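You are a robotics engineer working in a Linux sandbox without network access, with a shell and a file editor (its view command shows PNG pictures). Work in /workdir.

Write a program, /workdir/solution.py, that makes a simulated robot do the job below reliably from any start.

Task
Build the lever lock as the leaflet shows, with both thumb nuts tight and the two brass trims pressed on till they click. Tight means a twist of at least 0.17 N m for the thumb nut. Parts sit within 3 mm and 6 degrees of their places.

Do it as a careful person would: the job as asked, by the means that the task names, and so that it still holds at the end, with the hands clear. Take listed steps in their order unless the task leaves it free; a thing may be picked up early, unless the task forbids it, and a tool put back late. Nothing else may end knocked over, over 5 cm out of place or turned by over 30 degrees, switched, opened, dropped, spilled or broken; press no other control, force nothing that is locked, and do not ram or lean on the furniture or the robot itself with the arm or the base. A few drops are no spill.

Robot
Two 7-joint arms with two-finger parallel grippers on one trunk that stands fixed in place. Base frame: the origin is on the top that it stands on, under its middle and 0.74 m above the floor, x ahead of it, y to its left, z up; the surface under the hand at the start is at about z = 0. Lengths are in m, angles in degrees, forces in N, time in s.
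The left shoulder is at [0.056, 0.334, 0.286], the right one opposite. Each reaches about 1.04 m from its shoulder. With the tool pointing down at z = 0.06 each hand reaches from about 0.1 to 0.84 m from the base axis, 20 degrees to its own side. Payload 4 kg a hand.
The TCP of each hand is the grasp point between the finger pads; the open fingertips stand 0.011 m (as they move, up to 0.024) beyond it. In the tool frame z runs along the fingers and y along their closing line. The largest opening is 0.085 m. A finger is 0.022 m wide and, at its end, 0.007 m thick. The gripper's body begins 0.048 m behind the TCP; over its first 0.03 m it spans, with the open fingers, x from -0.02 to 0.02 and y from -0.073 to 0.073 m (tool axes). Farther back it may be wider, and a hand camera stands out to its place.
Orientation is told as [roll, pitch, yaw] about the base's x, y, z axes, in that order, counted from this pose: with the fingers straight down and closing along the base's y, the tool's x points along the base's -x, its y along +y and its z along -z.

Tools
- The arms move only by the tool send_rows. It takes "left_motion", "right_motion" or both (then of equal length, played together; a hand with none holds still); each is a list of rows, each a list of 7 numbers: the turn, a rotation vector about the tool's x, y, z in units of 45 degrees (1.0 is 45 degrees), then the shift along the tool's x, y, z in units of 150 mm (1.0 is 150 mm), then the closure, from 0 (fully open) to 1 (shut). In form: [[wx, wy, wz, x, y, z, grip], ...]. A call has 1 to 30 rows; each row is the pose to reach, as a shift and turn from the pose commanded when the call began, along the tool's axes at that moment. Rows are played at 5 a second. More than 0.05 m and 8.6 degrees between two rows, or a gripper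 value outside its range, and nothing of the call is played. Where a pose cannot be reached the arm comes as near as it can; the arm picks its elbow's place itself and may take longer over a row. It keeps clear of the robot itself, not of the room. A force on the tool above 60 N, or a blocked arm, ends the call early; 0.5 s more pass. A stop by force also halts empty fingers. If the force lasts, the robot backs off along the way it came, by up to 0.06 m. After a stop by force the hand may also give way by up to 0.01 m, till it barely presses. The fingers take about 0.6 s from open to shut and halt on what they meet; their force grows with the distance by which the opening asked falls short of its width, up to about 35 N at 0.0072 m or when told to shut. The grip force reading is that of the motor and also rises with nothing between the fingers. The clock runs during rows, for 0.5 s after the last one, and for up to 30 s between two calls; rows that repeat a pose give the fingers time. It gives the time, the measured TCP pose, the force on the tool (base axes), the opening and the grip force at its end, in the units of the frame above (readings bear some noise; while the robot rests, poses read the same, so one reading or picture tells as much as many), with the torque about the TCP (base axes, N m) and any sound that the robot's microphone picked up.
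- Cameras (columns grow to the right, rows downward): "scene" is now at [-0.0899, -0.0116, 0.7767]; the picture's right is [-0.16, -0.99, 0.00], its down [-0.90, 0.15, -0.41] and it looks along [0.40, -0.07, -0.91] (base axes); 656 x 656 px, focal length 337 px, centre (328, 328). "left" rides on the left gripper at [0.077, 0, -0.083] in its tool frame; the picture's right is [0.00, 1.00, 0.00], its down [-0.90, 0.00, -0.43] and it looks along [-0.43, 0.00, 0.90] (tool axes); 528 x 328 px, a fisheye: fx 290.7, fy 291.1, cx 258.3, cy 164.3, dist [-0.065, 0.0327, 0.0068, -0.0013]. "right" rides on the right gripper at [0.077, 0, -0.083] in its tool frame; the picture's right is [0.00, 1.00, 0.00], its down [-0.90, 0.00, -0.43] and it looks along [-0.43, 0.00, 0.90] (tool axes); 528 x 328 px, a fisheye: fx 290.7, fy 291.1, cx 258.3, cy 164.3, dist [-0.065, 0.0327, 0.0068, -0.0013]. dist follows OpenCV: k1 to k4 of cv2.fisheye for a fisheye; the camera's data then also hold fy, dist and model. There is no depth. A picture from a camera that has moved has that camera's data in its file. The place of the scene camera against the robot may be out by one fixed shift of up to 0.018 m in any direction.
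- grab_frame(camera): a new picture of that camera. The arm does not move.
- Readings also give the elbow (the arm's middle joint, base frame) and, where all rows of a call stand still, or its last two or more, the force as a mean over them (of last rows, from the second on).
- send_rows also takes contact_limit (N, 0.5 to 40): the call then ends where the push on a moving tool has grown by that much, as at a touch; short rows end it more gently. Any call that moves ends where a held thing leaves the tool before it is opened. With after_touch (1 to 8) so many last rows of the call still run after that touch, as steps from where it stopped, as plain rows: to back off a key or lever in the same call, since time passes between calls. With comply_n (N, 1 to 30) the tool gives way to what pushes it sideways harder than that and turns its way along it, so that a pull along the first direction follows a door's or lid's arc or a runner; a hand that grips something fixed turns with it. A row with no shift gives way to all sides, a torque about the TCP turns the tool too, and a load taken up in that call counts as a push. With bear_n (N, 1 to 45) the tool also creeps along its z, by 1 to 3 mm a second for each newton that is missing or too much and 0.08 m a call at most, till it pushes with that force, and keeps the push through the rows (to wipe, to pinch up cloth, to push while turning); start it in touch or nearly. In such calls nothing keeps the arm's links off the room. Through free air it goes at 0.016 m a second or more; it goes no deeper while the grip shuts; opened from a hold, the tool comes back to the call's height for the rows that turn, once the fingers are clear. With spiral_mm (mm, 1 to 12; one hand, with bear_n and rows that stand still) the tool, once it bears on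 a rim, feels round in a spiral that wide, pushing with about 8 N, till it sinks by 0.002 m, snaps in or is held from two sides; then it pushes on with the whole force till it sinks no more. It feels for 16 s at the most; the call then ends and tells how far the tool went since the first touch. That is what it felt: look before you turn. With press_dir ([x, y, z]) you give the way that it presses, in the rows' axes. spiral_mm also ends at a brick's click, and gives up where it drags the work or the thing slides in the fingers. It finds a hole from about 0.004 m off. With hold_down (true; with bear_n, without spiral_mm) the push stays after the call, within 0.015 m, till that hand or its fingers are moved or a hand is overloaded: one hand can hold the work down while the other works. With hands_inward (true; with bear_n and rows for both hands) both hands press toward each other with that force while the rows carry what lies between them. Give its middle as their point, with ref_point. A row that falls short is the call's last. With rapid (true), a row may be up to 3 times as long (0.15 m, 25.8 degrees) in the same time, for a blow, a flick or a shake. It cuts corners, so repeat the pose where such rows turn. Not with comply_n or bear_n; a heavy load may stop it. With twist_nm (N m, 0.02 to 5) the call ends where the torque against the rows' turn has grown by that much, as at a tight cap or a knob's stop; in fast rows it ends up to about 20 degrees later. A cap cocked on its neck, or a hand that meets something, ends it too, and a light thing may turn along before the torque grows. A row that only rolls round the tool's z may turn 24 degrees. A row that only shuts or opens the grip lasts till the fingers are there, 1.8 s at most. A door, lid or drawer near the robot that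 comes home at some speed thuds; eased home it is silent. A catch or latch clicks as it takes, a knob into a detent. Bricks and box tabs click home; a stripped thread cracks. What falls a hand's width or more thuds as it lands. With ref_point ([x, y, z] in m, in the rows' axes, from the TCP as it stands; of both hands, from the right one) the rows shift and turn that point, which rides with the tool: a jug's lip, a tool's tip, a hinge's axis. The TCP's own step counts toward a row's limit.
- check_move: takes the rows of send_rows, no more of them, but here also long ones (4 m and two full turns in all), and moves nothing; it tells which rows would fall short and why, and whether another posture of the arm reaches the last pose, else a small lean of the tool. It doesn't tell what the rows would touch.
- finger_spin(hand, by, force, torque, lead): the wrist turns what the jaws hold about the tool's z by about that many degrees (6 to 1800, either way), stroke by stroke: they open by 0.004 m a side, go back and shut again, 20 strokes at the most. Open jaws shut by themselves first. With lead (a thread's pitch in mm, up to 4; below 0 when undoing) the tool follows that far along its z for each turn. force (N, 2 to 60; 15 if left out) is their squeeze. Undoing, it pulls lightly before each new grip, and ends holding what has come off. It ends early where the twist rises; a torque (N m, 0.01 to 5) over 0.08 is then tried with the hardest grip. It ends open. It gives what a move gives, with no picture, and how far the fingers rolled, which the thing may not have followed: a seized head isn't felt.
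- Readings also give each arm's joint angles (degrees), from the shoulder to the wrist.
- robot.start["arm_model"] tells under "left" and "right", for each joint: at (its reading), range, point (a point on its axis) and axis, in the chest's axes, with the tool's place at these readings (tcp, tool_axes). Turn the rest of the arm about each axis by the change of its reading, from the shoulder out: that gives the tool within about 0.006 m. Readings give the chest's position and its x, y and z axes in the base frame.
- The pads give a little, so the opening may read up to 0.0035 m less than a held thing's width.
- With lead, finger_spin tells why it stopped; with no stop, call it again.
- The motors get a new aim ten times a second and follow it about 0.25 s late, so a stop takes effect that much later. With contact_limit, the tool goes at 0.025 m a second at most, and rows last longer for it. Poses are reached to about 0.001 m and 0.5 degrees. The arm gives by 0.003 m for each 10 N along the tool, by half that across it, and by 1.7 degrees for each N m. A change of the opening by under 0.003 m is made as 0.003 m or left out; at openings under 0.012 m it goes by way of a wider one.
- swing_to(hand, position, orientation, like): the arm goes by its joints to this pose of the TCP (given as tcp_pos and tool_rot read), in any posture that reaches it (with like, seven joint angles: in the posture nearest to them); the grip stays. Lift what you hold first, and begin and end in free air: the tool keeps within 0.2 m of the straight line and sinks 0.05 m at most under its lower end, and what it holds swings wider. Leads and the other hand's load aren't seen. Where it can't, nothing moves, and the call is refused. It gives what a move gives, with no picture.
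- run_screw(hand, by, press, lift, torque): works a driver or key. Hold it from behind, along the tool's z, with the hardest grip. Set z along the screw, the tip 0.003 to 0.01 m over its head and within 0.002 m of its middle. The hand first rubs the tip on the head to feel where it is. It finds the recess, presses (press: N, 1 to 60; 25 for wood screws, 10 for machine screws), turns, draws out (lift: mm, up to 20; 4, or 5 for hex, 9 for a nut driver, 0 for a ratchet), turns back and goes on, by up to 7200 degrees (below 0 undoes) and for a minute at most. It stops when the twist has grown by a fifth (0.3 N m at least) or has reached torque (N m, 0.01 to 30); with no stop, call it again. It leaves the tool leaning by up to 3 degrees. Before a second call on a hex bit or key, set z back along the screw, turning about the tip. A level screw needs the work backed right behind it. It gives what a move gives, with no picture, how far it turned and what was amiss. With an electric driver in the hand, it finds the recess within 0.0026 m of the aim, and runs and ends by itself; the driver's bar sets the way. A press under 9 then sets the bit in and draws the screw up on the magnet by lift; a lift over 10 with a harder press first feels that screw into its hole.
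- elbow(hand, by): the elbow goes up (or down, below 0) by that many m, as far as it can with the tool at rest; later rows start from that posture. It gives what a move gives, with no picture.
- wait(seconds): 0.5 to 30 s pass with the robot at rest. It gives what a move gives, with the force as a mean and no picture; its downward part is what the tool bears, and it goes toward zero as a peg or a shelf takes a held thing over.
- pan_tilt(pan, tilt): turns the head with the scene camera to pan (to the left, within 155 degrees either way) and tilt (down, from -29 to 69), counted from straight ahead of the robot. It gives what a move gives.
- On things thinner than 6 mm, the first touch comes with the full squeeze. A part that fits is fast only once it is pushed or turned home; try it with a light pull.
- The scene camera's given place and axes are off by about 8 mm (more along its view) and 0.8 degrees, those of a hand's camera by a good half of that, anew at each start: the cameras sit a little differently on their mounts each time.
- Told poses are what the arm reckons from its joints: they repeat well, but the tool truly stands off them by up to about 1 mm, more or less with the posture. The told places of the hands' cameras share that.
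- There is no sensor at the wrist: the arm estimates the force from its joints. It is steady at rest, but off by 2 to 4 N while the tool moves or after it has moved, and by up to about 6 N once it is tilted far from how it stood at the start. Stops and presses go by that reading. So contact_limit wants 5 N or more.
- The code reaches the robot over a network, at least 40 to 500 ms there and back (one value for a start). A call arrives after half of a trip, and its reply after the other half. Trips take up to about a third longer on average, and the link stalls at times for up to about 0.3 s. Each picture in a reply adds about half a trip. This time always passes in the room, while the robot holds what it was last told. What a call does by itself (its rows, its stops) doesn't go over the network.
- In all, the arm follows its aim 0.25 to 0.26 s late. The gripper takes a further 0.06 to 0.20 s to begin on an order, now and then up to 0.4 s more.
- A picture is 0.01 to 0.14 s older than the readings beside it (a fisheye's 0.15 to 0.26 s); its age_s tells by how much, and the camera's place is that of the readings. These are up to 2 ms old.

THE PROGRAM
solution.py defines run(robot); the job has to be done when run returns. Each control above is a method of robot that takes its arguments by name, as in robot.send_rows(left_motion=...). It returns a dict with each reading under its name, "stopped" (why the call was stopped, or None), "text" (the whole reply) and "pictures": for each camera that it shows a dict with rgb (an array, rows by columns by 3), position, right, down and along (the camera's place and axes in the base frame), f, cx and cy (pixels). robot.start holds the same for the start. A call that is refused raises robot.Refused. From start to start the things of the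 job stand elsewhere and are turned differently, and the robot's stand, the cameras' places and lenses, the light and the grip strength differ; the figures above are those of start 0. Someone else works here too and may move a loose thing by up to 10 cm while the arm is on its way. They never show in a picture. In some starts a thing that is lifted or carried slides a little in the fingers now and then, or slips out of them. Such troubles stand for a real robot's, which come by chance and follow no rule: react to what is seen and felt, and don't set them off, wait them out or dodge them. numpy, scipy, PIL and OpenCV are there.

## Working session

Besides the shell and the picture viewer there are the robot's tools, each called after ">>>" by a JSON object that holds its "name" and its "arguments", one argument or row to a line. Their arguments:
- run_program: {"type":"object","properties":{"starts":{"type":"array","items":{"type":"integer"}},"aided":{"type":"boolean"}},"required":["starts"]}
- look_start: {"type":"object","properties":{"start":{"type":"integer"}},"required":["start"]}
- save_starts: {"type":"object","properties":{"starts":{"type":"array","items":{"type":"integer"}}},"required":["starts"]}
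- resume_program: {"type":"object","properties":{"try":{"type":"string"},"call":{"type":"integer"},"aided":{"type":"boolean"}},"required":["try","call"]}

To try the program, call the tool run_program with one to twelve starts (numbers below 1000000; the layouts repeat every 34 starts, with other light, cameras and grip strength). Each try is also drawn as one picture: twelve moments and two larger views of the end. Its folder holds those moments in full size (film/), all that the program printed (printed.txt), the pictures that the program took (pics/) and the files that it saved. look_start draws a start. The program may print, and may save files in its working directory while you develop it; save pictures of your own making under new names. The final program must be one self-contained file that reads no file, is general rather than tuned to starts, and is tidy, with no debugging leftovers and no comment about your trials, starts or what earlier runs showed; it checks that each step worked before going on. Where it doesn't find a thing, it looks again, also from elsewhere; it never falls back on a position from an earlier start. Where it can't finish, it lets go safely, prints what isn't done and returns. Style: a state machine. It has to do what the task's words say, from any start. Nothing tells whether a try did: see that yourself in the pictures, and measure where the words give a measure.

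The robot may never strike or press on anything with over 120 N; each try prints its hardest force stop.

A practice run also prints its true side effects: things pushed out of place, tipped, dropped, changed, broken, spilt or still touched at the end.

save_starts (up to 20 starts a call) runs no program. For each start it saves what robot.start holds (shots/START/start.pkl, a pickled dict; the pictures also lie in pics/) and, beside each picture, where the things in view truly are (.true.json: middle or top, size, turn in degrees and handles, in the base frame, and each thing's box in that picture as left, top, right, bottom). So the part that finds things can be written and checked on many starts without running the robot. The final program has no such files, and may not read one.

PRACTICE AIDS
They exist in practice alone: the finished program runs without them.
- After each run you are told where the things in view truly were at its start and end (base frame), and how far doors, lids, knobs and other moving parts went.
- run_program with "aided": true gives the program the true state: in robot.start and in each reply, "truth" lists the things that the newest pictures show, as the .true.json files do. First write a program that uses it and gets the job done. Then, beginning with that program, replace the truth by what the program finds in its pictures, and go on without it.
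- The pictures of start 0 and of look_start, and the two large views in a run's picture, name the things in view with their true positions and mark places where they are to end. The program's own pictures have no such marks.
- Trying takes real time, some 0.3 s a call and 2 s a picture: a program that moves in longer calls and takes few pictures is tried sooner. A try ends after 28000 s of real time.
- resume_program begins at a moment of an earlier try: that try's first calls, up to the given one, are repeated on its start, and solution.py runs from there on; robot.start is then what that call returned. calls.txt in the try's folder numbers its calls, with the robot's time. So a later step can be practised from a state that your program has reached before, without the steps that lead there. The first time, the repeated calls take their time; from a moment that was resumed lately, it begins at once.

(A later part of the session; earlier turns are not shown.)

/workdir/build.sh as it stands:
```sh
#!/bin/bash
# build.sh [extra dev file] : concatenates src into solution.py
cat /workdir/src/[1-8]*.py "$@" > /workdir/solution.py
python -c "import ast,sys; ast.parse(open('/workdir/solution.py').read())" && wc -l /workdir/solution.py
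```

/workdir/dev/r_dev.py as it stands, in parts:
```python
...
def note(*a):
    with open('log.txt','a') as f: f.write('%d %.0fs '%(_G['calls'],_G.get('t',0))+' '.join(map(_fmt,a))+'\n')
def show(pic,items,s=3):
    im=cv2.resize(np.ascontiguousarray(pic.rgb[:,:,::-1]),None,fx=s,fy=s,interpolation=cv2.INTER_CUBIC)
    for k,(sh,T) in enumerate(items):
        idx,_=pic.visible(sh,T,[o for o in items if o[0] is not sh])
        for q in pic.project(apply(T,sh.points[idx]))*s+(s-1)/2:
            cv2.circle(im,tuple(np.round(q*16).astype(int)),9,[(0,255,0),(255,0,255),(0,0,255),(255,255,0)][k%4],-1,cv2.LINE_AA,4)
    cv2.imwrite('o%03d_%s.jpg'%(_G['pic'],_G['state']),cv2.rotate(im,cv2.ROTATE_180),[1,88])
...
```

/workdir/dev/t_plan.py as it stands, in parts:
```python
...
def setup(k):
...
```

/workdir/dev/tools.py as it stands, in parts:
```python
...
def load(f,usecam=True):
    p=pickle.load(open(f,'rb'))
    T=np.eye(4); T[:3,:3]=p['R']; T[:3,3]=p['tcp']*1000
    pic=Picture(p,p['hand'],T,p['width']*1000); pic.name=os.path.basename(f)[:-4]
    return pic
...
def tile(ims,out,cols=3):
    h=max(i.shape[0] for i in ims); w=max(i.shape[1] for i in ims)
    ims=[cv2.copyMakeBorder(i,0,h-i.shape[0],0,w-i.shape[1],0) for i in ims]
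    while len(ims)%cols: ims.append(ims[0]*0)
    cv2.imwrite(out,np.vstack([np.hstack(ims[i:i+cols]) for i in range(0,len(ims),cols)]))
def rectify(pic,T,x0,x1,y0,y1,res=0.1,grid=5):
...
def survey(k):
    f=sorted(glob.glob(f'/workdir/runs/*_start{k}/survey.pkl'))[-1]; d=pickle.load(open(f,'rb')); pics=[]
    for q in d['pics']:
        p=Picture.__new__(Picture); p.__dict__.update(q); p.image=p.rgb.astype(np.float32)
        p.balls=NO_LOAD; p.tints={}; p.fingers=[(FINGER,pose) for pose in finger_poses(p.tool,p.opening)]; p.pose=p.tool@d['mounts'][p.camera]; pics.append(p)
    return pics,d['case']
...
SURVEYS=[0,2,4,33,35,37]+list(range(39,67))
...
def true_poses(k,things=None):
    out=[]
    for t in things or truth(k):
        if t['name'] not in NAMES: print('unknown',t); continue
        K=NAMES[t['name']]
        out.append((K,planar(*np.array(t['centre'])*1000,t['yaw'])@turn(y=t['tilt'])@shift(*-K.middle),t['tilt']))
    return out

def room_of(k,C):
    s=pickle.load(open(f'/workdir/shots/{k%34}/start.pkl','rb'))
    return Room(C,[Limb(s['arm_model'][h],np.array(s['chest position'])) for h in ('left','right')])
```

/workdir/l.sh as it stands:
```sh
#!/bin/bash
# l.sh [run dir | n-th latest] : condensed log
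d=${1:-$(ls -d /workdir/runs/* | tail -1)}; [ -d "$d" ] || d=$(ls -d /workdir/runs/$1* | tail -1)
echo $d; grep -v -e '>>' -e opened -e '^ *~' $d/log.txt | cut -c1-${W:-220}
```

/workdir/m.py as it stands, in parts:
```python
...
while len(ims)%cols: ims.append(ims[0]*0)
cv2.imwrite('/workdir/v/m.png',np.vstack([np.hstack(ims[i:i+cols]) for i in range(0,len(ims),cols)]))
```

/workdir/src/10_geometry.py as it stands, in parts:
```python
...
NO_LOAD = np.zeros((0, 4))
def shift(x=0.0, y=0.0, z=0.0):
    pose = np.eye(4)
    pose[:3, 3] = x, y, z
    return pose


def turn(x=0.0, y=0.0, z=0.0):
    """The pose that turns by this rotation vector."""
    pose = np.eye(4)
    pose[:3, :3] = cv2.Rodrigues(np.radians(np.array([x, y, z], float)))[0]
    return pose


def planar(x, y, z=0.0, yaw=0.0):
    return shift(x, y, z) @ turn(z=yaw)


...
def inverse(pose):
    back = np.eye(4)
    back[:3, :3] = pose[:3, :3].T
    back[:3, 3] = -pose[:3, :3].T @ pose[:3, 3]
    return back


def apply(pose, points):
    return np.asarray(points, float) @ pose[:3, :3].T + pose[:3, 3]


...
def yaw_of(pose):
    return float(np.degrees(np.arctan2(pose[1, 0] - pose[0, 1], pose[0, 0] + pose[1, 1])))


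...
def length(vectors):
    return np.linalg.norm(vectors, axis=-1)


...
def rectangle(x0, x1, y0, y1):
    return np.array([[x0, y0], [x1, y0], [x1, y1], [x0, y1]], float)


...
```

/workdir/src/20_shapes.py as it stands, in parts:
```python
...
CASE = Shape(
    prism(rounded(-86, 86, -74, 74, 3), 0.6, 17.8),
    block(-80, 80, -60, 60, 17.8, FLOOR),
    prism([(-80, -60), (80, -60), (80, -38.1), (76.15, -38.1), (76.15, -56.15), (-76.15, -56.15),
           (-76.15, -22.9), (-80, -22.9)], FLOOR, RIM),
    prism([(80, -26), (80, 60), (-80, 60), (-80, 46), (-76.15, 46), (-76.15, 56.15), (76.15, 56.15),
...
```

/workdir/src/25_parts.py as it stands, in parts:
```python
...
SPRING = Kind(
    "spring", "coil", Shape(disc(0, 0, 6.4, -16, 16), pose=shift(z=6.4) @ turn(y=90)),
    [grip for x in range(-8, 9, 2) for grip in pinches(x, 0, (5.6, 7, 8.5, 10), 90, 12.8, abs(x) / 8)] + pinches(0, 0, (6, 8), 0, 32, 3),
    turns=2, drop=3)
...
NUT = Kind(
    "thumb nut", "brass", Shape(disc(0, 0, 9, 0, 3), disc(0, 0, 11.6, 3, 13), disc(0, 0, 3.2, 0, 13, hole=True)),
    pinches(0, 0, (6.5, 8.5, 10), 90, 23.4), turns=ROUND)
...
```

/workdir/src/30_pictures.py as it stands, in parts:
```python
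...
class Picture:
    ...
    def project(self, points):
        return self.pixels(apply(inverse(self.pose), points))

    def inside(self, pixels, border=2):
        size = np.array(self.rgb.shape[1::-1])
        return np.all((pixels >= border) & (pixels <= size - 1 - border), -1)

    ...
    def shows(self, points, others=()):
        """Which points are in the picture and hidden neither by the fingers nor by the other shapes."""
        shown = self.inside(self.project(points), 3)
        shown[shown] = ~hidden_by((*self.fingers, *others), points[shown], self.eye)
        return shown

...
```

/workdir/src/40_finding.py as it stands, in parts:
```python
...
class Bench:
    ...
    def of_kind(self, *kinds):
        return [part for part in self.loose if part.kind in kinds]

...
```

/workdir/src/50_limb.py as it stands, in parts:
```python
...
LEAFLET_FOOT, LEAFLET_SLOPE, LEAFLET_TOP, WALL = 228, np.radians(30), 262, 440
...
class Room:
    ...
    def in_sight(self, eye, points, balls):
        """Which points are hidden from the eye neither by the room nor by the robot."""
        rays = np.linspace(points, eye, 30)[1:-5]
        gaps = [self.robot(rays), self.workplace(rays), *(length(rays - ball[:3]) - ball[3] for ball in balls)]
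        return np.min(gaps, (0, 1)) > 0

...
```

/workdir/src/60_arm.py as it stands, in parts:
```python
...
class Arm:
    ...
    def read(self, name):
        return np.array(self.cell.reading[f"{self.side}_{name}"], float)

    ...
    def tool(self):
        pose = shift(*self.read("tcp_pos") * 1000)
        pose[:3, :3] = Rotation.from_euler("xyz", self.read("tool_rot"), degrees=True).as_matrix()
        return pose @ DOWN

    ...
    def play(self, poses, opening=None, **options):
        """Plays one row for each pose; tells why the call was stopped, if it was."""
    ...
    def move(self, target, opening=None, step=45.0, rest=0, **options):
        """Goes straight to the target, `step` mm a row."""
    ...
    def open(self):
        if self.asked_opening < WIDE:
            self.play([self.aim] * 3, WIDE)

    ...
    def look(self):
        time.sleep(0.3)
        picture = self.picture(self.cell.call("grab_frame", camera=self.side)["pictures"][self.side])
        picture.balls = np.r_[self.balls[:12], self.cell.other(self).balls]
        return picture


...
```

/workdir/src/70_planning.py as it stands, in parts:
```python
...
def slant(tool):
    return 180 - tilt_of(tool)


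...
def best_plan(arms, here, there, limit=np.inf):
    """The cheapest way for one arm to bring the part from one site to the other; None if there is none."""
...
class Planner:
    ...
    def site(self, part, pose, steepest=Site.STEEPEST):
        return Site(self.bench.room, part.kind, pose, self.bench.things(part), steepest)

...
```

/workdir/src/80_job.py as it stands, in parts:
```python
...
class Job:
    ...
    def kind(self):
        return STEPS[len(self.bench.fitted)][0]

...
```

```bash
cd /workdir && W=200 ./l.sh 017 | head -30; grep -n -E '^#|right_width|left_width|stopped|heard' runs/017_start28/text.txt | head -50 | tr '\n' ' '; cat runs/017_start28/calls.txt | sed -n 372,400p | tr '\n' ';'
```

```text
/workdir/runs/017_start28
0 0s key 0.9278_0.3890_719.5
426 0s resumed /workdir/runs/016_start28/st/0.9280_0.3882_719.6.pkl
427 768s spin  | None dz -2.50 34.40 [72.90 37.20 42.60 112.70 -35.90 44.30 -144.20] [-0.50 0.60 -0.30] [-0.21 -0.03 -0.09] ['stopped', 'text', 'time_s', 'chest position', 'chest axes', 'head pan, til
429 825s spin  | None dz -2.40 34.40 [71.00 36.70 40.40 113.10 -35.70 43.10 -144.00] [-2.60 1.70 1.30] [-0.39 -0.26 0.05] ['stopped', 'text', 'time_s', 'chest position', 'chest axes', 'head pan, tilt'
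431 890s !! finger_spin the twist at the wrist rose to the torque asked for []
431 890s spin  | the twist at the wrist rose to the torque asked for dz -3.00 34.40 [58.10 33.30 21.90 113.10 -22.30 37.40 -93.80] [-1.00 0.50 -0.40] [-0.16 -0.07 -0.03] ['stopped', 'text', 'time_s', 
1:#427 finger_spin {'hand': 'right', 'by': 720, 'force': 15, 'torque': 0.25, 'lead': 1.0} 8:left_width: 0.0851 17:right_width: 0.0344 26:#428 grab_frame {'camera': 'right'} 28:#429 finger_spin {'hand': 'right', 'by': 720, 'force': 15, 'torque': 0.25, 'lead': 1.0} 35:left_width: 0.0851 44:right_width: 0.0344 53:#430 grab_frame {'camera': 'right'} 55:#431 finger_spin {'hand': 'right', 'by': 720, 'force': 15, 'torque': 0.25, 'lead': 1.0} 62:left_width: 0.0851 71:right_width: 0.0344 80:stopped: the twist at the wrist rose to the torque asked for 81:#432 grab_frame {'camera': 'right'} 372 629.1 s send_rows;373 633.5 s send_rows;374 634.9 s send_rows;375 636.3 s send_rows;376 637.5 s send_rows;377 639.3 s send_rows;378 639.6 s grab_frame;379 641.6 s send_rows;380 648.6 s swing_to;381 650.0 s send_rows;382 650.4 s grab_frame;383 652.1 s send_rows;384 652.9 s send_rows;385 653.7 s send_rows;386 656.9 s send_rows;387 658.7 s send_rows;388 660.3 s send_rows;389 661.8 s send_rows;390 664.2 s swing_to;391 665.2 s send_rows;392 666.8 s send_rows;393 667.2 s grab_frame;394 668.2 s send_rows;395 668.9 s send_rows;396 669.7 s send_rows;397 670.5 s send_rows;398 673.5 s send_rows;399 674.9 s send_rows;400 676.3 s send_rows;
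```

```bash
cd /workdir && W=200 ./l.sh 014_start28 | head -150 | cut -c1-150
```

```text
/workdir/runs/014_start28
2 14s case [410.57 -7.10 -0.37] 0.19 0.74
2 14s cpu 23.26
10 63s missing []
10 63s cpu 26.96
10 63s plan spring left 7.34 True 0.00 0.00
13 80s close look 0.72 [-0.56 -1.83 -0.00] [0.00 0.00 -17.58]
13 80s plan spring left 7.29 True 0.00 0.00
20 96s down None [-0.24 0.13 0.10] 22.80 22.60
21 97s closed 13.30 12.80 [0.60 -0.70 2.00]
28 108s align 0.64 [0.25 0.08 0.43] [-0.16 -0.22 0.01] held 0.45 [-0.02 0.10 -0.19] [-0.00 0.79 -1.32]
32 111s over [-0.05 0.28 27.57] [-0.09 0.19 -0.12]
33 116s insert True [-0.15 0.18 8.67] [-0.50 -0.90 1.50]
34 116s align 0.62 [0.11 -0.08 0.91] [-0.33 -0.11 0.06] held 0.24 [-0.19 -0.08 -0.20] [0.00 -0.06 0.89]
38 120s over [-0.58 0.70 26.99] [-0.00 -0.37 -0.19]
39 125s insert False [-0.98 0.60 0.09] [2.10 -1.50 1.40]
44 132s inspect 0.70 0.52 [0.53 0.22 -0.11] [-0.00 -0.10 -0.44]
44 132s plan latch bolt right 3.04 True 0.00 0.00
49 146s close look 0.82 [-0.01 1.09 -0.00] [-0.00 0.00 -0.10]
49 146s plan latch bolt right 3.04 True 0.00 0.00
53 154s down None [0.49 0.61 -0.43] 18 18.10
54 156s closed 8.10 8 [-1.10 -1.20 1.00]
60 165s align 0.67 [-0.63 -0.34 0.58] [-0.39 0.03 -0.28] held 0.44 [0.43 0.08 -0.06] [-0.02 0.37 -0.06]
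64 169s over [-0.08 0.70 26.00] [-0.42 0.07 0.15]
65 174s insert False [0.42 0.70 -0.70] [-2.50 -1.10 3.30]
70 180s inspect 0.67 0.68 [0.23 0.27 -0.61] [0.33 0.05 -0.06]
70 180s plan snib right 0.41 True 0.00 0.00
74 188s close look 0.78 [-0.43 -0.50 -0.00] [-0.00 -0.00 -2.25]
74 188s plan snib right 0.42 True 0.00 0.00
80 197s down None [-0.51 0.13 -0.10] 38 37.70
81 198s closed 28.10 28 [-1.40 0.70 1.50]
87 213s align 0.65 [-0.54 -0.14 0.48] [-0.36 -0.07 -0.16] held 0.63 [-0.18 -0.00 -0.25] [-0.34 1.05 0.54]
88 214s over [0.12 -0.05 26.17] [-0.14 0.15 0.07]
89 220s insert False [0.22 -0.25 -0.73] [-0.60 0.60 2.40]
94 225s inspect 0.64 0.69 [-0.12 0.26 -0.10] [0.09 -0.27 0.03]
94 225s plan follower right 0.30 True 0.00 0.00
98 231s close look 0.52 [-0.89 0.79 0.00] [-0.00 -0.00 -1.72]
98 231s plan follower right 0.30 True 0.00 0.00
105 242s down None [-0.74 0.41 0.56] 31.80 32.60
106 243s closed 22.60 21.80 [-1.30 1.20 0.20]
112 256s align 0.70 [-0.57 0.08 0.93] [0.26 0.08 -0.19] held 0.61 [-0.16 -0.01 -0.66] [-0.08 0.01 0.17]
116 259s over [0.30 0.11 11.70] [-0.18 -0.09 -0.03]
117 262s insert False [0.60 0.61 -0.50] [-0.70 1.20 2.20]
122 268s inspect 0.72 0.58 [0.02 0.21 -0.05] [0.16 0.01 -0.42]
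122 268s plan dead bolt right 3.06 True 0.00 0.00
126 279s close look 0.78 [-0.26 1.26 -0.00] [0.00 -0.00 0.12]
126 279s plan dead bolt right 3.08 True 0.00 0.00
133 291s down None [-0.19 0.23 0.90] 38 37.70
134 292s closed 28.10 28 [-1.40 0.30 1.60]
140 302s align 0.66 [-0.03 -0.16 0.57] [-0.44 0.02 -0.27] held 0.59 [-0.46 -0.04 1.00] [0.22 0.23 0.14]
144 306s over [0.51 -0.89 26.07] [-0.38 0.03 -0.24]
145 311s insert False [-0.29 -0.48 -1.63] [-4.30 1.50 -0.70]
150 317s inspect 0.65 0.55 [-0.24 0.12 -0.53] [0.07 -0.45 0.17]
150 317s plan red lever left 1.58 True 0.00 0.00
153 322s close look 0.82 [-1.41 -0.39 -0.00] [-0.00 -0.00 0.87]
153 322s plan red lever left 1.59 True 0.00 0.00
160 332s down None [0.17 0.15 0.03] 36 35.50
161 334s closed 25.90 26 [-0.30 -1.60 2.30]
169 346s align 0.60 [0.04 0.47 0.88] [0.48 0.06 0.02] held 0.74 [0.06 -0.11 0.03] [0.03 -0.13 0.18]
173 350s over [-0.24 -0.77 21.25] [-0.17 -0.13 0.28]
174 354s insert False [-0.13 0.03 -0.05] [1.90 -1.80 0.80]
179 360s inspect 0.63 0.78 [0.18 -0.28 -0.44] [-0.01 -0.20 0.47]
179 360s plan blue lever left 1.59 True 0.00 0.00
183 365s close look 0.82 [-0.55 -0.37 0.00] [-0.00 0.00 0.33]
183 365s plan blue lever left 1.59 True 0.00 0.00
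190 375s down None [0.13 -0.04 -0.67] 36 35.90
191 376s closed 25.90 26 [1.80 -1.20 1.10]
197 384s align 0.59 [0.03 0.44 0.82] [0.52 0.09 -0.07] held 0.83 [0.06 0.01 -0.19] [-0.02 -0.38 -0.15]
201 388s over [-0.92 0.24 17.12] [-0.01 0.12 -0.23]
202 391s insert False [-0.62 -0.06 -0.38] [1.40 -2.90 1.60]
207 397s inspect 0.64 0.74 [0.22 -0.23 -0.10] [0.07 -0.01 0.18]
207 397s plan yellow lever left 1.61 True 0.00 0.00
211 402s close look 0.87 [0.64 0.28 -0.00] [-0.00 -0.00 -0.09]
211 402s plan yellow lever left 1.61 True 0.00 0.00
218 412s down None [-0.45 -0.21 0.63] 36 36.30
219 413s closed 25.90 26 [0.70 -2.40 2.60]
225 421s align 0.60 [0.23 0.34 0.95] [0.51 0.07 0.00] held 0.79 [-0.36 -0.09 -0.11] [0.10 -0.58 0.12]
229 424s over [0.21 0.99 13.02] [0.00 0.02 -0.09]
230 426s insert True [0.11 0.09 8.02] [0.00 -1.50 1.60]
231 426s align 0.60 [-0.01 0.45 0.56] [0.10 0.14 0.00] held 0.80 [-0.02 -0.14 -0.08] [0.11 -0.25 0.23]
235 430s over [1.07 0.42 12.22] [0.01 -0.03 -0.16]
236 433s insert False [0.06 -0.18 1.02] [-1.90 -1.80 2.10]
241 438s inspect 0.63 0.76 [0.25 -0.40 -0.52] [0.01 -0.44 0.55]
241 438s plan green lever left 1.63 True 0.00 0.00
245 444s close look 0.86 [0.45 0.11 0.00] [-0.00 0.00 -0.88]
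245 444s plan green lever left 1.63 True 0.00 0.00
252 453s down None [0.18 -0.51 -0.07] 36 36.30
253 454s closed 25.90 26 [0.20 -1.70 0.60]
259 462s align 0.59 [-0.01 0.40 0.41] [0.44 0.11 -0.03] held 0.87 [0.88 -0.05 -0.44] [0.09 0.47 0.18]
263 466s over [0.20 0.66 8.97] [0.09 -0.13 0.13]
264 468s insert False [0.20 0.76 0.07] [1.90 -2.50 1.40]
269 473s inspect 0.63 0.76 [0.35 0.23 -0.02] [-0.06 -0.08 -0.19]
269 473s plan purple lever left 1.61 True 0.00 0.00
273 478s close look 0.83 [-0.08 -0.03 -0.00] [-0.00 -0.00 0.13]
273 478s plan purple lever left 1.61 True 0.00 0.00
280 488s down None [0.35 0.55 0.03] 36 36.30
281 489s closed 25.90 26 [0.70 -1.90 2.10]
287 496s align 0.60 [0.26 0.50 0.63] [0.58 0.11 0.01] held 0.75 [0.43 -0.08 0.38] [0.10 -0.37 0.37]
288 498s over [-0.04 -0.14 5.96] [0.20 -0.17 -0.14]
289 499s insert False [-0.34 0.16 0.36] [0.40 -2.80 0.80]
294 505s inspect 0.60 0.63 [0.09 -0.11 -0.26] [-0.06 -0.45 -0.03]
294 505s plan sleeve left 1.51 True 0.00 0.00
298 512s close look 0.69 [-1.08 -0.27 0.00] [-0.00 0.00 -0.28]
298 512s plan sleeve left 1.51 True 0.00 0.00
305 523s down None [0.08 0.14 0.48] 24.30 24.40
306 524s closed 14.80 14.30 [1.70 -1.50 1.30]
313 534s align 0.72 [0.06 0.80 -0.01] [0.02 -0.10 -0.12] held 0.65 [0.46 -0.07 -0.06] [0.13 0.75 0.02]
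317 538s over [0.09 0.05 29.67] [0.14 0.15 0.29]
318 543s insert False [0.09 -0.55 -0.43] [1.20 -1.00 2.00]
323 549s inspect 0.69 0.73 [-0.09 -0.83 0.21] [0.27 0.22 -0.30]
323 549s plan sleeve right 0.10 True 0.00 0.00
328 559s close look 0.70 [-0.21 0.20 0.00] [-0.00 -0.00 -0.46]
328 559s plan sleeve right 0.10 True 0.00 0.00
335 569s down None [-0.46 0.20 0.08] 24.30 24.40
336 570s closed 14.40 14.30 [-2.10 1.80 -1.00]
342 578s align 0.70 [-0.60 0.13 0.32] [0.04 -0.36 -0.28] held 0.34 [0.05 0.19 -0.13] [0.10 0.66 0.02]
343 580s over [-0.10 0.16 30.02] [0.10 -0.04 -0.06]
344 586s insert False [0.10 0.26 0.02] [-2.20 -0.40 -0.80]
349 591s inspect 0.69 0.73 [0.25 -0.18 0.14] [-0.56 0.19 -0.11]
349 591s plan key barrel right 1.08 True 0.00 0.00
354 599s close look 0.76 [-0.43 0.32 0.00] [-0.00 -0.00 37.38]
354 599s plan key barrel right 0.99 True 0.00 0.00
358 606s close look 0.80 [0.15 -0.43 0.00] [0.00 0.00 -0.62]
358 606s plan key barrel right 0.99 True 0.00 0.00
362 613s down None [-0.06 0.23 0.41] 27.80 28.10
363 614s closed 16.60 17.80 [-0.70 0.80 1.40]
370 627s align 0.59 [-0.55 -0.05 1.16] [-0.34 -0.07 -0.22] held 0.72 [0.44 -0.00 0.16] [-0.02 0.82 0.48]
372 629s over [0.11 -0.07 19.80] [-0.02 -0.08 0.04]
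373 634s insert False [-0.29 0.23 -1.80] [-0.80 -0.10 -0.30]
378 639s inspect 0.61 0.75 [-0.36 0.92 0.17] [-0.16 -0.31 0.60]
378 639s plan clear plate right 2.22 True 5.00 5.00
382 650s Traceback (most recent call last):
  File "solution.py", line 1902, in run
    else: _run(robot)
  File "solution.py", line 1810, in run
    job.run(job.find_case)
  File "solution.py", line 1606, in run
    state = state()
  File "solution.py", line 1886, in g
    return f(self,*a)
  File "solution.py", line 1690, in approach
    now = max(self.bench.track(picture, part), self.bench.recognise(picture, part.kind, part.middle), key=lambda p: p.worth)
  File "solution.py", line 928, in recognise
    for pose in locate(picture, kind.shape, poses, kind.radius, picture.tint(kind.colour), [(CASE, self.case)],
  File "solution.py", line 569, in tint
    middle, width, vivid, bright, stands_out = COLOURS[colour]
KeyError: None
```

```bash
cd /workdir && cat > /tmp/x.py <<'EOF'
def _screw(self):
    arm=self.arm; first=len(self.bench.fitted)==14
    nut=arm.tool@self.held
    seat=planar(*self.goal[:3,3],0)
    h=nut[2,3]-seat[2,3]
    # stroke about the stud
    base=inverse(seat@shift(z=h))@arm.tool
    base[:2,3]=(inverse(seat)@self.goal@inverse(self.held))[:2,3]
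    S,n=(96,12) if first else (144,6)
    def P(a,h): return seat@planar(0,0,h,a)@base
    def tz(): return arm.read('wrist_torque')[2]
    note('start',h,arm.joints,slant(arm.tool))
    arm.play([P(0,h-1.5)]*2); 
    s=arm.play([P(-a,h-1.5) for a in np.linspace(0,S/2,7)[1:]],twist_nm=0.3); h-=0.5
    note('first',s,tz(),arm.read('ft_force'),arm.tool[2,3])
    for k in range(30):
        op=31
        arm.play([arm.aim]*2+[P(a,h) for a in np.linspace(-S/2,S/2,n+1)[1:]],op)
        t0=tz()
        arm.play([arm.aim]*1,0)
        t1=tz(); w=arm.opening
        h=max(0.5,h-S/360)
        if first: ps=[P(a,h) for a in np.linspace(S/2,-S/2,n+1)[1:]]
        else: ps=[arm.aim@turn(z=a) for a in np.linspace(0,S-0.5,n+1)[1:]]
        s=arm.play(ps,twist_nm=0.3)
        note('stroke',k,s,'tz',t0,t1,tz(),'w',w,'F',arm.read('ft_force'),'a',yaw_of(inverse(seat)@arm.tool@inverse(base)),arm.joints)
        if s: break
    a0=yaw_of(inverse(seat)@arm.tool@inverse(base))
    arm.play([arm.aim]*3); note('rest',tz())
    for a in range(3,61,3):
        s=arm.play([P(a0-a,h)]*2); note('more',a,s,yaw_of(inverse(seat)@arm.tool@inverse(base))-a0,tz(),arm.opening)
    arm.play([arm.aim]*3,31); note('open',tz())
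    arm.move(P(0,h))
    show(arm.look(),[])
    return self.release
_screw.__name__='screw'; Job.screw=_screw
_choose=Job.choose
def choose(self):
    if len(self.bench.fitted)==14:
        global holds_of
        old=holds_of
        keep=[h for h in old(NUT) if abs(slant(h.tool)-15)<0.1]
        holds_of=lambda k:keep if k is NUT else old(k)
        goal=self.bench.case@self.place
        self.part=self.bench.of_kind(NUT)[0]
        self.plan=best_plan(self.cell.arms,self.planner.site(self.part,self.part.pose),self.planner.site(self.part,goal)); self.final=True
        holds_of=old
        return self.approach
    return _choose(self)
Job.choose=choose
def STOP(job,name): return name=='choose' and len(job.bench.fitted)==16
EOF
./build.sh dev/r_dev.py /tmp/x.py
```

```text
2008 /workdir/solution.py
```

>>> {"name": "resume_program", "arguments": {
  "try": "014_start28",
  "call": 377
}}

```text
start 28: the program ran to its end; ended at 1007 s after 200 calls; force stops 0; side effects: none; picture: runs/020_start28/film.png
truly, at the start (base frame, m): latch bolt middle [0.218, 0.053, 0.009], turned 77.0 degrees; latch spring middle [0.28, 0.051, 0.007], turned -44.0 degrees; latch follower middle [0.208, -0.062, 0.011], turned 142.0 degrees; snib slide middle [0.138, 0.178, 0.01], turned -120.0 degrees; dead bolt middle [0.282, -0.086, 0.012], turned 80.0 degrees; red lever plate middle [0.427, 0.191, 0.018], turned 5.0 degrees; blue lever plate middle [0.525, 0.143, 0.018], turned 5.0 degrees; yellow lever plate middle [0.333, 0.183, 0.018], turned 5.0 degrees; green lever plate middle [0.338, 0.128, 0.018], turned 5.0 degrees; purple lever plate middle [0.431, 0.135, 0.018], turned 5.0 degrees; key barrel middle [0.045, 0.118, 0.011], turned -26.0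 degrees; spacer sleeve middle [0.683, 0.256, 0.013], turned -132.0 degrees; spacer sleeve middle [0.539, -0.039, 0.013], turned 117.0 degrees; clear lock plate middle [0.709, -0.093, 0.009], turned -52.0 degrees; spindle knob middle [0.715, 0.071, 0.034], turned 78.0 degrees; lever key middle [0.619, 0.175, 0.044], turned 1.0 degrees
truly, at the end (base frame, m): latch bolt middle [0.378, 0.024, 0.031], turned 0.0 degrees; latch spring middle [0.461, 0.028, 0.029], turned 0.0 degrees; latch follower middle [0.435, -0.005, 0.033], turned 0.0 degrees; snib slide middle [0.485, -0.039, 0.032], turned 0.0 degrees; dead bolt middle [0.365, -0.015, 0.034], turned 0.0 degrees; red lever plate middle [0.383, -0.016, 0.028], turned 1.0 degrees; blue lever plate middle [0.383, -0.015, 0.032], turned 1.0 degrees; yellow lever plate middle [0.383, -0.016, 0.036], turned 1.0 degrees; green lever plate middle [0.383, -0.015, 0.04], turned 0.0 degrees; purple lever plate middle [0.383, -0.015, 0.044], turned 1.0 degrees; key barrel middle [0.387, -0.041, 0.033], turned 0.0 degrees; spacer sleeve middle [0.353, -0.047, 0.035], turned 130.0 degrees; spacer sleeve middle [0.47, 0.005, 0.035], turned 97.0 degrees; clear lock plate middle [0.41, -0.007, 0.056], turned 0.0 degrees; spindle knob middle [0.715, 0.071, 0.034], turned 78.0 degrees; lever key middle [0.619, 0.175, 0.044], turned 1.0 degrees
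```

```bash
cd /workdir && W=190 ./l.sh 020
```

```text
/workdir/runs/020_start28
0 0s key 0.9279_0.4445_639.3
378 0s resumed /workdir/runs/016_start28/st/0.9279_0.4445_639.3.pkl
378 0s plan clear plate right 2.22 True 5.00 5.00
382 649s close look 0.87 [-1.22 -0.09 0.00] [0.00 0.00 0.01]
382 649s plan clear plate right 1.01 True 0.00 0.00
385 655s down None [0.27 0.07 0.39] 23.80 23.70
386 657s closed 14.10 13.80 [-1.10 0.70 0.60]
392 667s align 0.39 [-0.23 0.11 0.49] [-0.18 -0.14 -0.46] held 0.65 [0.08 0.03 -0.33] [-0.01 -0.50 -0.13]
393 669s over [0.17 -0.20 11.95] [-0.01 -0.00 -0.00]
394 672s insert True [0.17 0.30 0.05] [-0.70 1.60 1.60]
399 678s inspect 0.46 0.71 [-0.29 0.15 -0.28] [-0.02 0.11 -0.23]
404 689s close look 0.94 [0.16 0.52 0.00] [0.00 0.00 3.80]
407 695s down None [0.10 0.27 0.43] 33.40 33.70
408 696s closed 23.30 23.40 [-0.10 -2.20 1.40]
409 698s !! send_rows stopped in row 4 (left hand): the held thing left the tool; the commanded pose is now the measured one []
416 706s align 0.38 [0.37 0.61 0.30] [0.18 -0.10 -0.17] held 0.04 [0.09 0.00 0.03] [-0.00 -0.01 0.00]
417 708s over [0.13 0.06 11.67] [-0.02 -0.01 -0.07]
418 710s insert True [0.32 -0.34 6.67] [0.30 -0.90 1.70]
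418 710s start 6.67 [50.30 47.60 -0.80 78.90 -1.10 68.40 -5.50] 15.00
420 713s first None 0.19 [2.20 -0.60 5.00] 83.80
423 721s stroke 0 None tz 0.06 0.06 0.06 w 0.00 F [1.00 -2.60 3.60] a -48.13 [52.70 46.10 -9.00 83.00 16.30 64.70 24.70]
426 729s stroke 1 None tz 0.12 0.14 0.13 w 0.00 F [1.50 -2.20 5.10] a -48.33 [52.50 46.20 -9.30 82.90 16.60 65.00 24.60]
429 737s stroke 2 None tz 0.05 0.05 0.21 w 0.00 F [2.70 -2.70 4.20] a -48.13 [52.40 46.20 -9.40 83.00 16.60 64.90 24.50]
432 745s stroke 3 None tz 0.10 0.08 0.12 w 0.00 F [-0.60 -2.30 4.40] a -48.15 [52.40 46.20 -9.50 83.10 16.80 64.80 24.30]
435 754s stroke 4 None tz -0.02 0.03 0.17 w 0.00 F [2.70 -1.80 6.30] a -47.73 [52.10 46.20 -9.70 83.00 16.70 64.80 24.10]
438 762s stroke 5 None tz 0.10 0.08 0.15 w 0.00 F [2.00 -2.20 4.60] a -48.15 [51.30 46.20 -11.10 83.20 17.80 64.70 23.60]
441 770s stroke 6 None tz 0.16 0.16 0.19 w 0.00 F [2.60 -0.30 5.70] a -47.70 [51.40 46.30 -10.90 83.00 17.80 64.90 23.10]
444 778s stroke 7 None tz -0.11 -0.08 0.01 w 0.00 F [1.40 -3.00 4.80] a -48.00 [51.40 46.10 -11.00 83.30 17.90 64.60 23.20]
447 786s stroke 8 None tz 0.05 0.18 -0.02 w 0.00 F [2.20 -1.00 5.80] a -47.88 [51.50 46.40 -10.90 82.90 17.80 65.00 23.30]
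450 794s stroke 9 None tz 0.14 0.07 0.13 w 0.00 F [3.50 -2.90 6.80] a -47.95 [50.80 46.40 -12.10 83.00 18.50 65.00 22.80]
453 805s stroke 10 None tz 0.09 0.20 0.08 w 5.60 F [1.10 -4.20 0.60] a -48.17 [50.20 46.80 -13.10 83.30 19.30 64.90 22.40]
456 814s !! send_rows stopped in row 6 (left hand): the held thing left the tool; the commanded pose is now the measured one []
456 814s stroke 11 stopped in row 6 (left hand): the held thing left the tool; the commanded pose is now the measured one tz 0.10 0.07 0.20 w 5.60 F [1.20 0.10 -0.60] a 7.12 [47.70 47.50 -3.
457 815s rest 0.20
458 816s more 3 None -2.92 0.23 0.00
459 817s more 6 None -5.65 0.22 0.00
460 818s more 9 None -8.85 0.11 0.00
461 819s more 12 None -11.83 0.16 0.00
462 820s more 15 None -14.82 0.11 0.00
463 821s more 18 None -17.87 0.14 0.00
464 822s more 21 None -20.87 0.18 0.00
465 823s more 24 None -23.90 0.09 0.00
466 824s more 27 None -26.70 0.03 0.00
467 825s more 30 None -29.75 0.03 0.00
468 826s more 33 None -32.77 0.05 0.00
469 827s more 36 None -35.92 0.14 0.00
470 828s more 39 None -39.13 0.15 0.00
471 829s more 42 None -41.90 0.10 0.00
472 830s more 45 None -44.97 0.12 0.00
473 831s more 48 None -48.07 0.09 0.00
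474 832s more 51 None -51.10 0.06 0.00
475 832s more 54 None -53.95 0.10 0.00
476 834s more 57 None -57.12 0.01 0.00
477 834s more 60 None -59.85 -0.01 0.00
478 836s open -0.02
485 844s inspect 0.37 0.24 [0.08 0.09 0.12] [0.03 0.06 -0.08]
485 844s plan thumb nut right 0.02 True 0.00 0.00
490 854s close look 0.90 [0.26 -0.44 0.00] [-0.00 0.00 8.27]
490 854s plan thumb nut right 0.03 True 0.00 0.00
493 860s down None [-0.88 0.29 0.29] 33.40 33.70
494 862s closed 23.30 23.40 [-1.90 0.30 -0.10]
500 870s align 0.60 [-0.59 -0.20 0.75] [-0.27 0.37 -0.34] held 0.84 [0.10 -0.05 -0.81] [0.01 -0.22 0.01]
501 872s over [0.30 0.03 12.12] [-0.08 -0.02 -0.24]
502 875s insert True [-0.20 0.33 7.12] [-1.30 0.20 2.60]
502 875s start 7.12 [39.30 43.00 0.20 86.90 0.10 49.90 5.90] 0.28
504 878s first None 0.09 [-1.80 -0.80 4.00] 82.50
507 884s stroke 0 None tz -0.16 0.03 0.04 w 23.30 F [-2.50 -1.50 0.40] a -71.50 [65.20 50.00 47.00 88.20 -40.90 59.90 -33.70]
510 890s stroke 1 None tz 0.05 -0.05 0.04 w 23.30 F [-6.50 -1.70 1.10] a -71.60 [65.30 50.00 46.90 88.20 -40.90 59.80 -33.90]
513 897s stroke 2 None tz -0.05 -0.09 0.13 w 23.30 F [-4.30 -1.60 -0.30] a -71.70 [65.30 49.90 47.00 88.60 -41.00 59.40 -33.70]
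516 904s stroke 3 None tz -0.03 0.24 -0.07 w 22.60 F [-4.80 -1.90 0.20] a -71.60 [65.30 50.00 47.00 88.40 -41.00 59.50 -33.80]
519 911s stroke 4 None tz -0.03 -0.08 -0.02 w 23.30 F [-2.90 -0.30 0.60] a -71.90 [65.30 50.10 47.00 88.40 -41.10 59.50 -33.90]
522 917s stroke 5 None tz -0.03 0.11 -0.04 w 23.30 F [-2.60 -1.80 1.10] a -71.70 [65.30 50.10 46.90 88.50 -41.00 59.30 -33.80]
525 923s stroke 6 None tz -0.08 -0.03 0.06 w 23.30 F [-4.10 -1.70 0.20] a -71.90 [65.20 50.10 46.80 88.40 -40.90 59.40 -34.10]
528 930s stroke 7 None tz 0.06 -0.12 0.09 w 23.30 F [-4.10 -2.10 -0.10] a -71.70 [65.10 50.30 46.80 88.20 -41.10 59.70 -33.80]
531 937s stroke 8 None tz -0.01 -0.02 -0.11 w 22.90 F [-3.00 -1.70 0.10] a -71.60 [65.10 50.20 46.60 88.40 -40.90 59.30 -33.80]
534 943s stroke 9 None tz 0.12 0.00 0.02 w 23.30 F [-5.40 -3.20 0.10] a -71.80 [65.20 50.10 46.80 88.50 -41.10 59.30 -33.80]
537 950s stroke 10 None tz -0.08 -0.01 0.08 w 23.30 F [-3.30 -1.50 0.90] a -71.60 [65.10 50.20 46.70 88.60 -41.20 59.10 -33.50]
540 956s stroke 11 None tz -0.03 0.13 -0.01 w 23.30 F [-3.20 -2.10 0.40] a -71.80 [65.20 50.50 47.00 88.30 -41.50 59.60 -33.50]
543 962s stroke 12 None tz -0.05 0.15 0.08 w 22.90 F [-5.60 -0.60 1.40] a -71.80 [64.90 50.40 46.50 88.20 -41.10 59.50 -33.80]
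546 969s stroke 13 None tz 0.12 0.07 -0.06 w 22.90 F [-4.60 -0.90 0.80] a -71.80 [64.90 50.30 46.50 88.30 -41.10 59.40 -33.70]
549 976s !! send_rows stopped in row 5 (right hand): the torque grew by the amount asked; the commanded pose is now the measured one []
549 976s stroke 14 stopped in row 5 (right hand): the torque grew by the amount asked; the commanded pose is now the measured one tz 0.00 0.05 -0.26 w 23.30 F [0.40 0.30 0.90] a -5.80 [39.10
550 977s rest 0.12
551 978s more 3 None -2.00 0.00 23.30
552 979s more 6 None -5.00 0.05 23.30
553 980s more 9 None -8.10 0.16 23.30
554 981s more 12 None -11.50 0.19 23.30
555 982s more 15 None -14.50 0.00 23.30
556 983s more 18 None -17.60 -0.03 22.90
557 984s more 21 None -20.20 0.35 22.90
558 985s more 24 None -23.10 0.25 22.90
559 986s more 27 None -25.90 0.51 22.90
560 987s more 30 None -28.80 0.39 22.90
561 988s more 33 None -31.80 0.17 23.30
562 989s more 36 None -35.10 0.20 23.30
563 990s more 39 None -38.30 0.38 23.30
564 991s more 42 None -41.20 0.12 23.30
565 992s more 45 None -44.20 0.16 23.30
566 993s more 48 None -47.50 0.15 23.30
567 994s more 51 None -50.50 0.11 22.90
568 995s more 54 None -53.20 0.15 22.90
569 996s more 57 None -56.00 0.14 22.90
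570 997s more 60 None -59.00 0.19 22.90
571 998s open 0.08
578 1007s inspect 0.57 0.84 [-0.01 0.28 0.83] [-0.01 -0.13 0.48]
```

```bash
cd /workdir
cat > dev/t_map.py <<'EOF'
import sys
_a=sys.argv; sys.argv=['x']; __name__='m'
exec(open('/workdir/dev/t_plan.py').read())
def draw(b,c,centre,half,res,title=''):
    n=int(2*half/res); im=np.full((n,n,3),235,np.uint8); back=inverse(b.case); c0=apply(back,centre)
    def px(P): q=apply(back,P)-c0; return np.c_[n/2+q[:,0]/res,n/2-q[:,1]/res]
    col={'red':(0,0,255),'blue':(255,0,0),'yellow':(0,200,220),'green':(0,150,0),'purple':(200,0,150),'brass':(0,120,160),'coil':(0,0,0),'orange':(0,100,255),'white':(160,160,160),'steel':(120,80,60),'black':(40,40,40),None:(100,130,170)}
    for sh,T,cl in [(CASE,b.case,(90,90,90))]+[(p.kind.shape,p.pose,col[p.kind.colour]) for p in b.loose]:
        for q in px(apply(T,sh.points)): cv2.circle(im,tuple(np.round(q).astype(int)),0,cl,-1)
    for (xy,r,top) in b.room.posts:
        cv2.circle(im,tuple(np.round(px(np.array([[*xy,0.]]))[0]).astype(int)),int(r/res),(0,0,200),1)
    cv2.line(im,(0,int(n/2-(LEAFLET_FOOT-c0[1])/res)),(n,int(n/2-(LEAFLET_FOOT-c0[1])/res)),(0,200,0))
    cv2.putText(im,title,(3,14),0,0.5,(0,0,255),1); cv2.rectangle(im,(0,0),(n-1,n-1),(0,0,0))
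    return im
if len(_a)>1:
    ims=[]
    for a in _a[1:]:
        k,name=a.split(':'); c,b=setup(int(k))
        if name=='all': ims.append(draw(b,c,apply(b.case,[-40,0,0]),450,1.8,a)); continue
        for p in b.loose:
            if p.kind.name.startswith(name): ims.append(draw(b,c,p.middle,75,0.5,a))
    tile(ims,'/workdir/v/m.png',5 if ims[0].shape[0]<400 else 3)
EOF
python dev/t_map.py 0:spring 1:spring 9:spring 13:spring 16:spring 18:spring 20:spring 24:spring 26:spring 14:spring 14:sleeve 13:oval 21:oval 5:round 9:knob 2:yellow 16:yellow 22:green 0:knob
```

```text
(no output)
```

View /workdir/v/m.png

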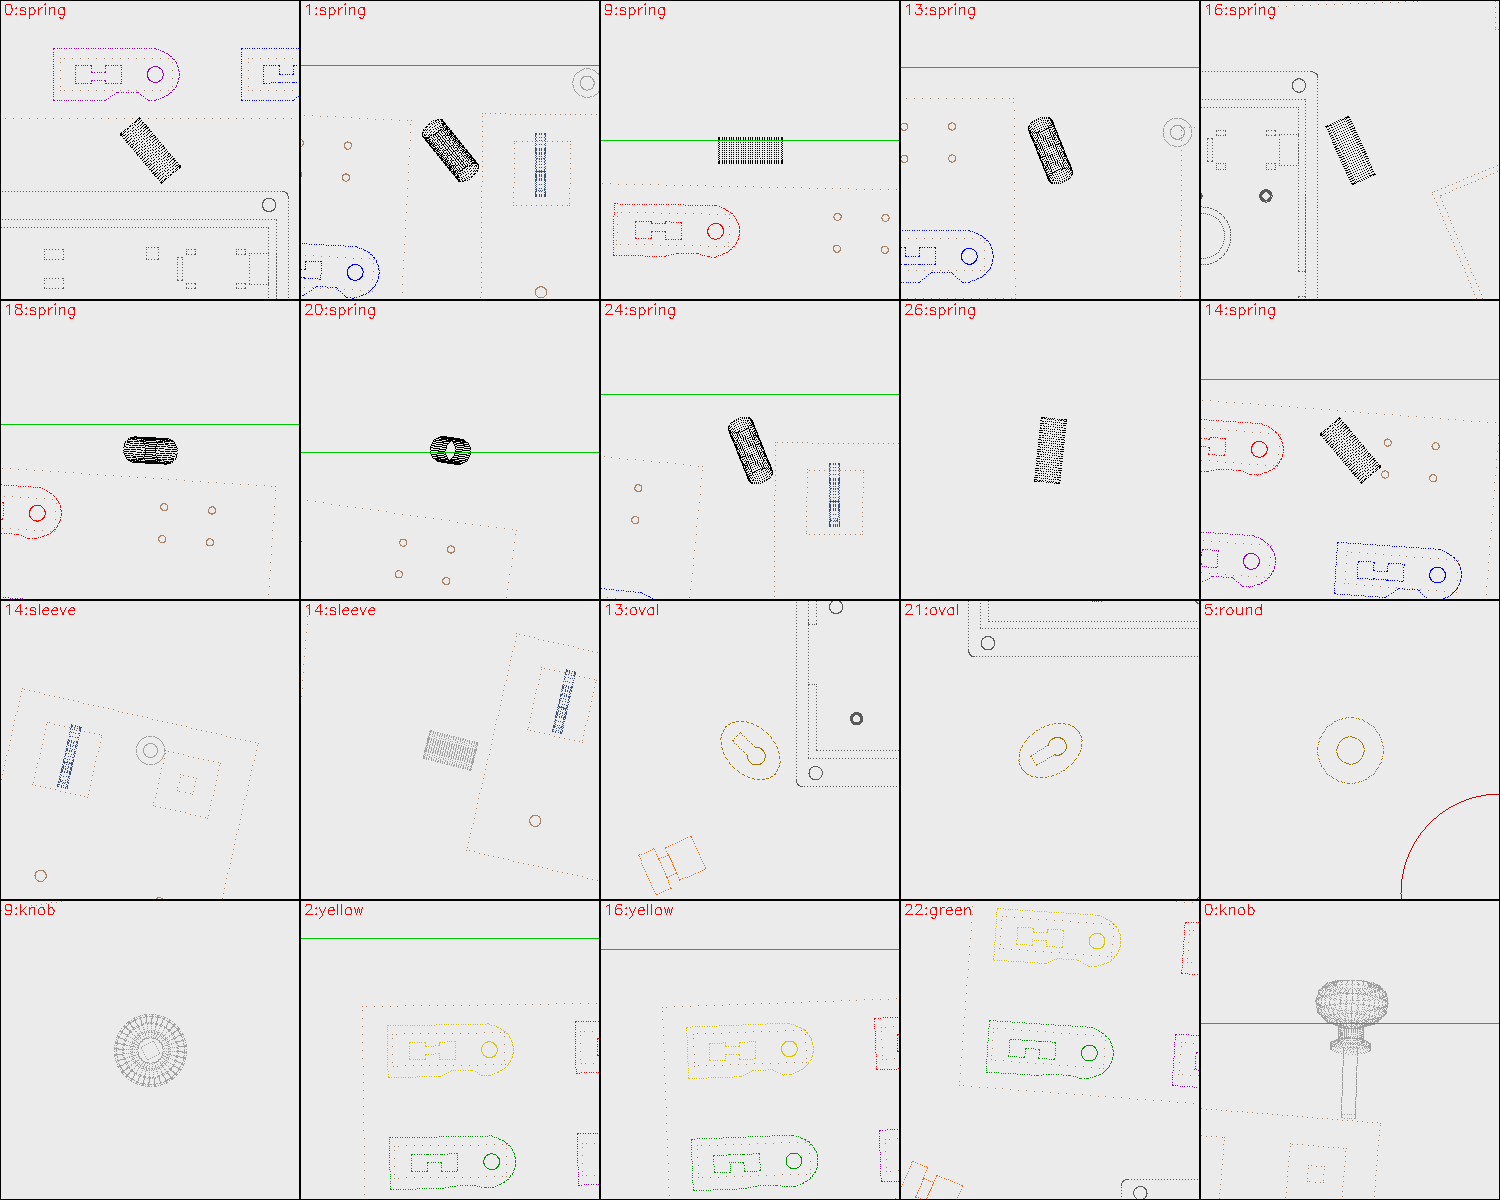

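```bash
cd /workdir && sed -i 's/@turn(y=t\[.tilt.\])@/@turn(y=0 if K is SPRING else t["tilt"])@/' dev/tools.py && cat > /tmp/t.py <<'EOF'
exec(open('/workdir/dev/tools.py').read())
ims=[]
for k in (20,9,18,26,0,16):
    s=[x for x in SURVEYS if x%34==k][0]; pics,C=survey(s); C=pickle.load(open(f'/workdir/dev/bench/{k}.pkl','rb'))['case']
    T=[T for K,T,t in true_poses(k) if K is SPRING][0]; m=apply(T,SPRING.middle); l=apply(inverse(C),m); print(k,l,m)
    room=room_of(k,C)
    c=[p for p in pics if p.shows(m[None])[0] and p.inside(p.project(m),25) and room.in_sight(p.eye,m[None],NO_LOAD)[0]]
    p=min(c,key=lambda p:length(p.eye-m)); p.name=f'{k} d={length(p.eye-m):.0f}'
    ims.append(rectify(p,C,round(l[0])-50,round(l[0])+50,round(l[1])-40,round(l[1])+40,0.22,10))
tile(ims,'/workdir/v/m.png',3)
EOF
python /tmp/t.py
```

```text
20 [ 80.2  229.09   7.  ] [490. 222.   7.]
9 [ 15.76 223.11   7.  ] [426. 216.   7.]
18 [ 79.33 215.33   7.  ] [ 508. -190.    7.]
26 [245.44 311.9    7.  ] [605. 145.   7.]
0 [17.16 94.41  7.  ] [ 387. -128.    7.]
16 [102.26  34.72   7.  ] [277. 238.   7.]
```

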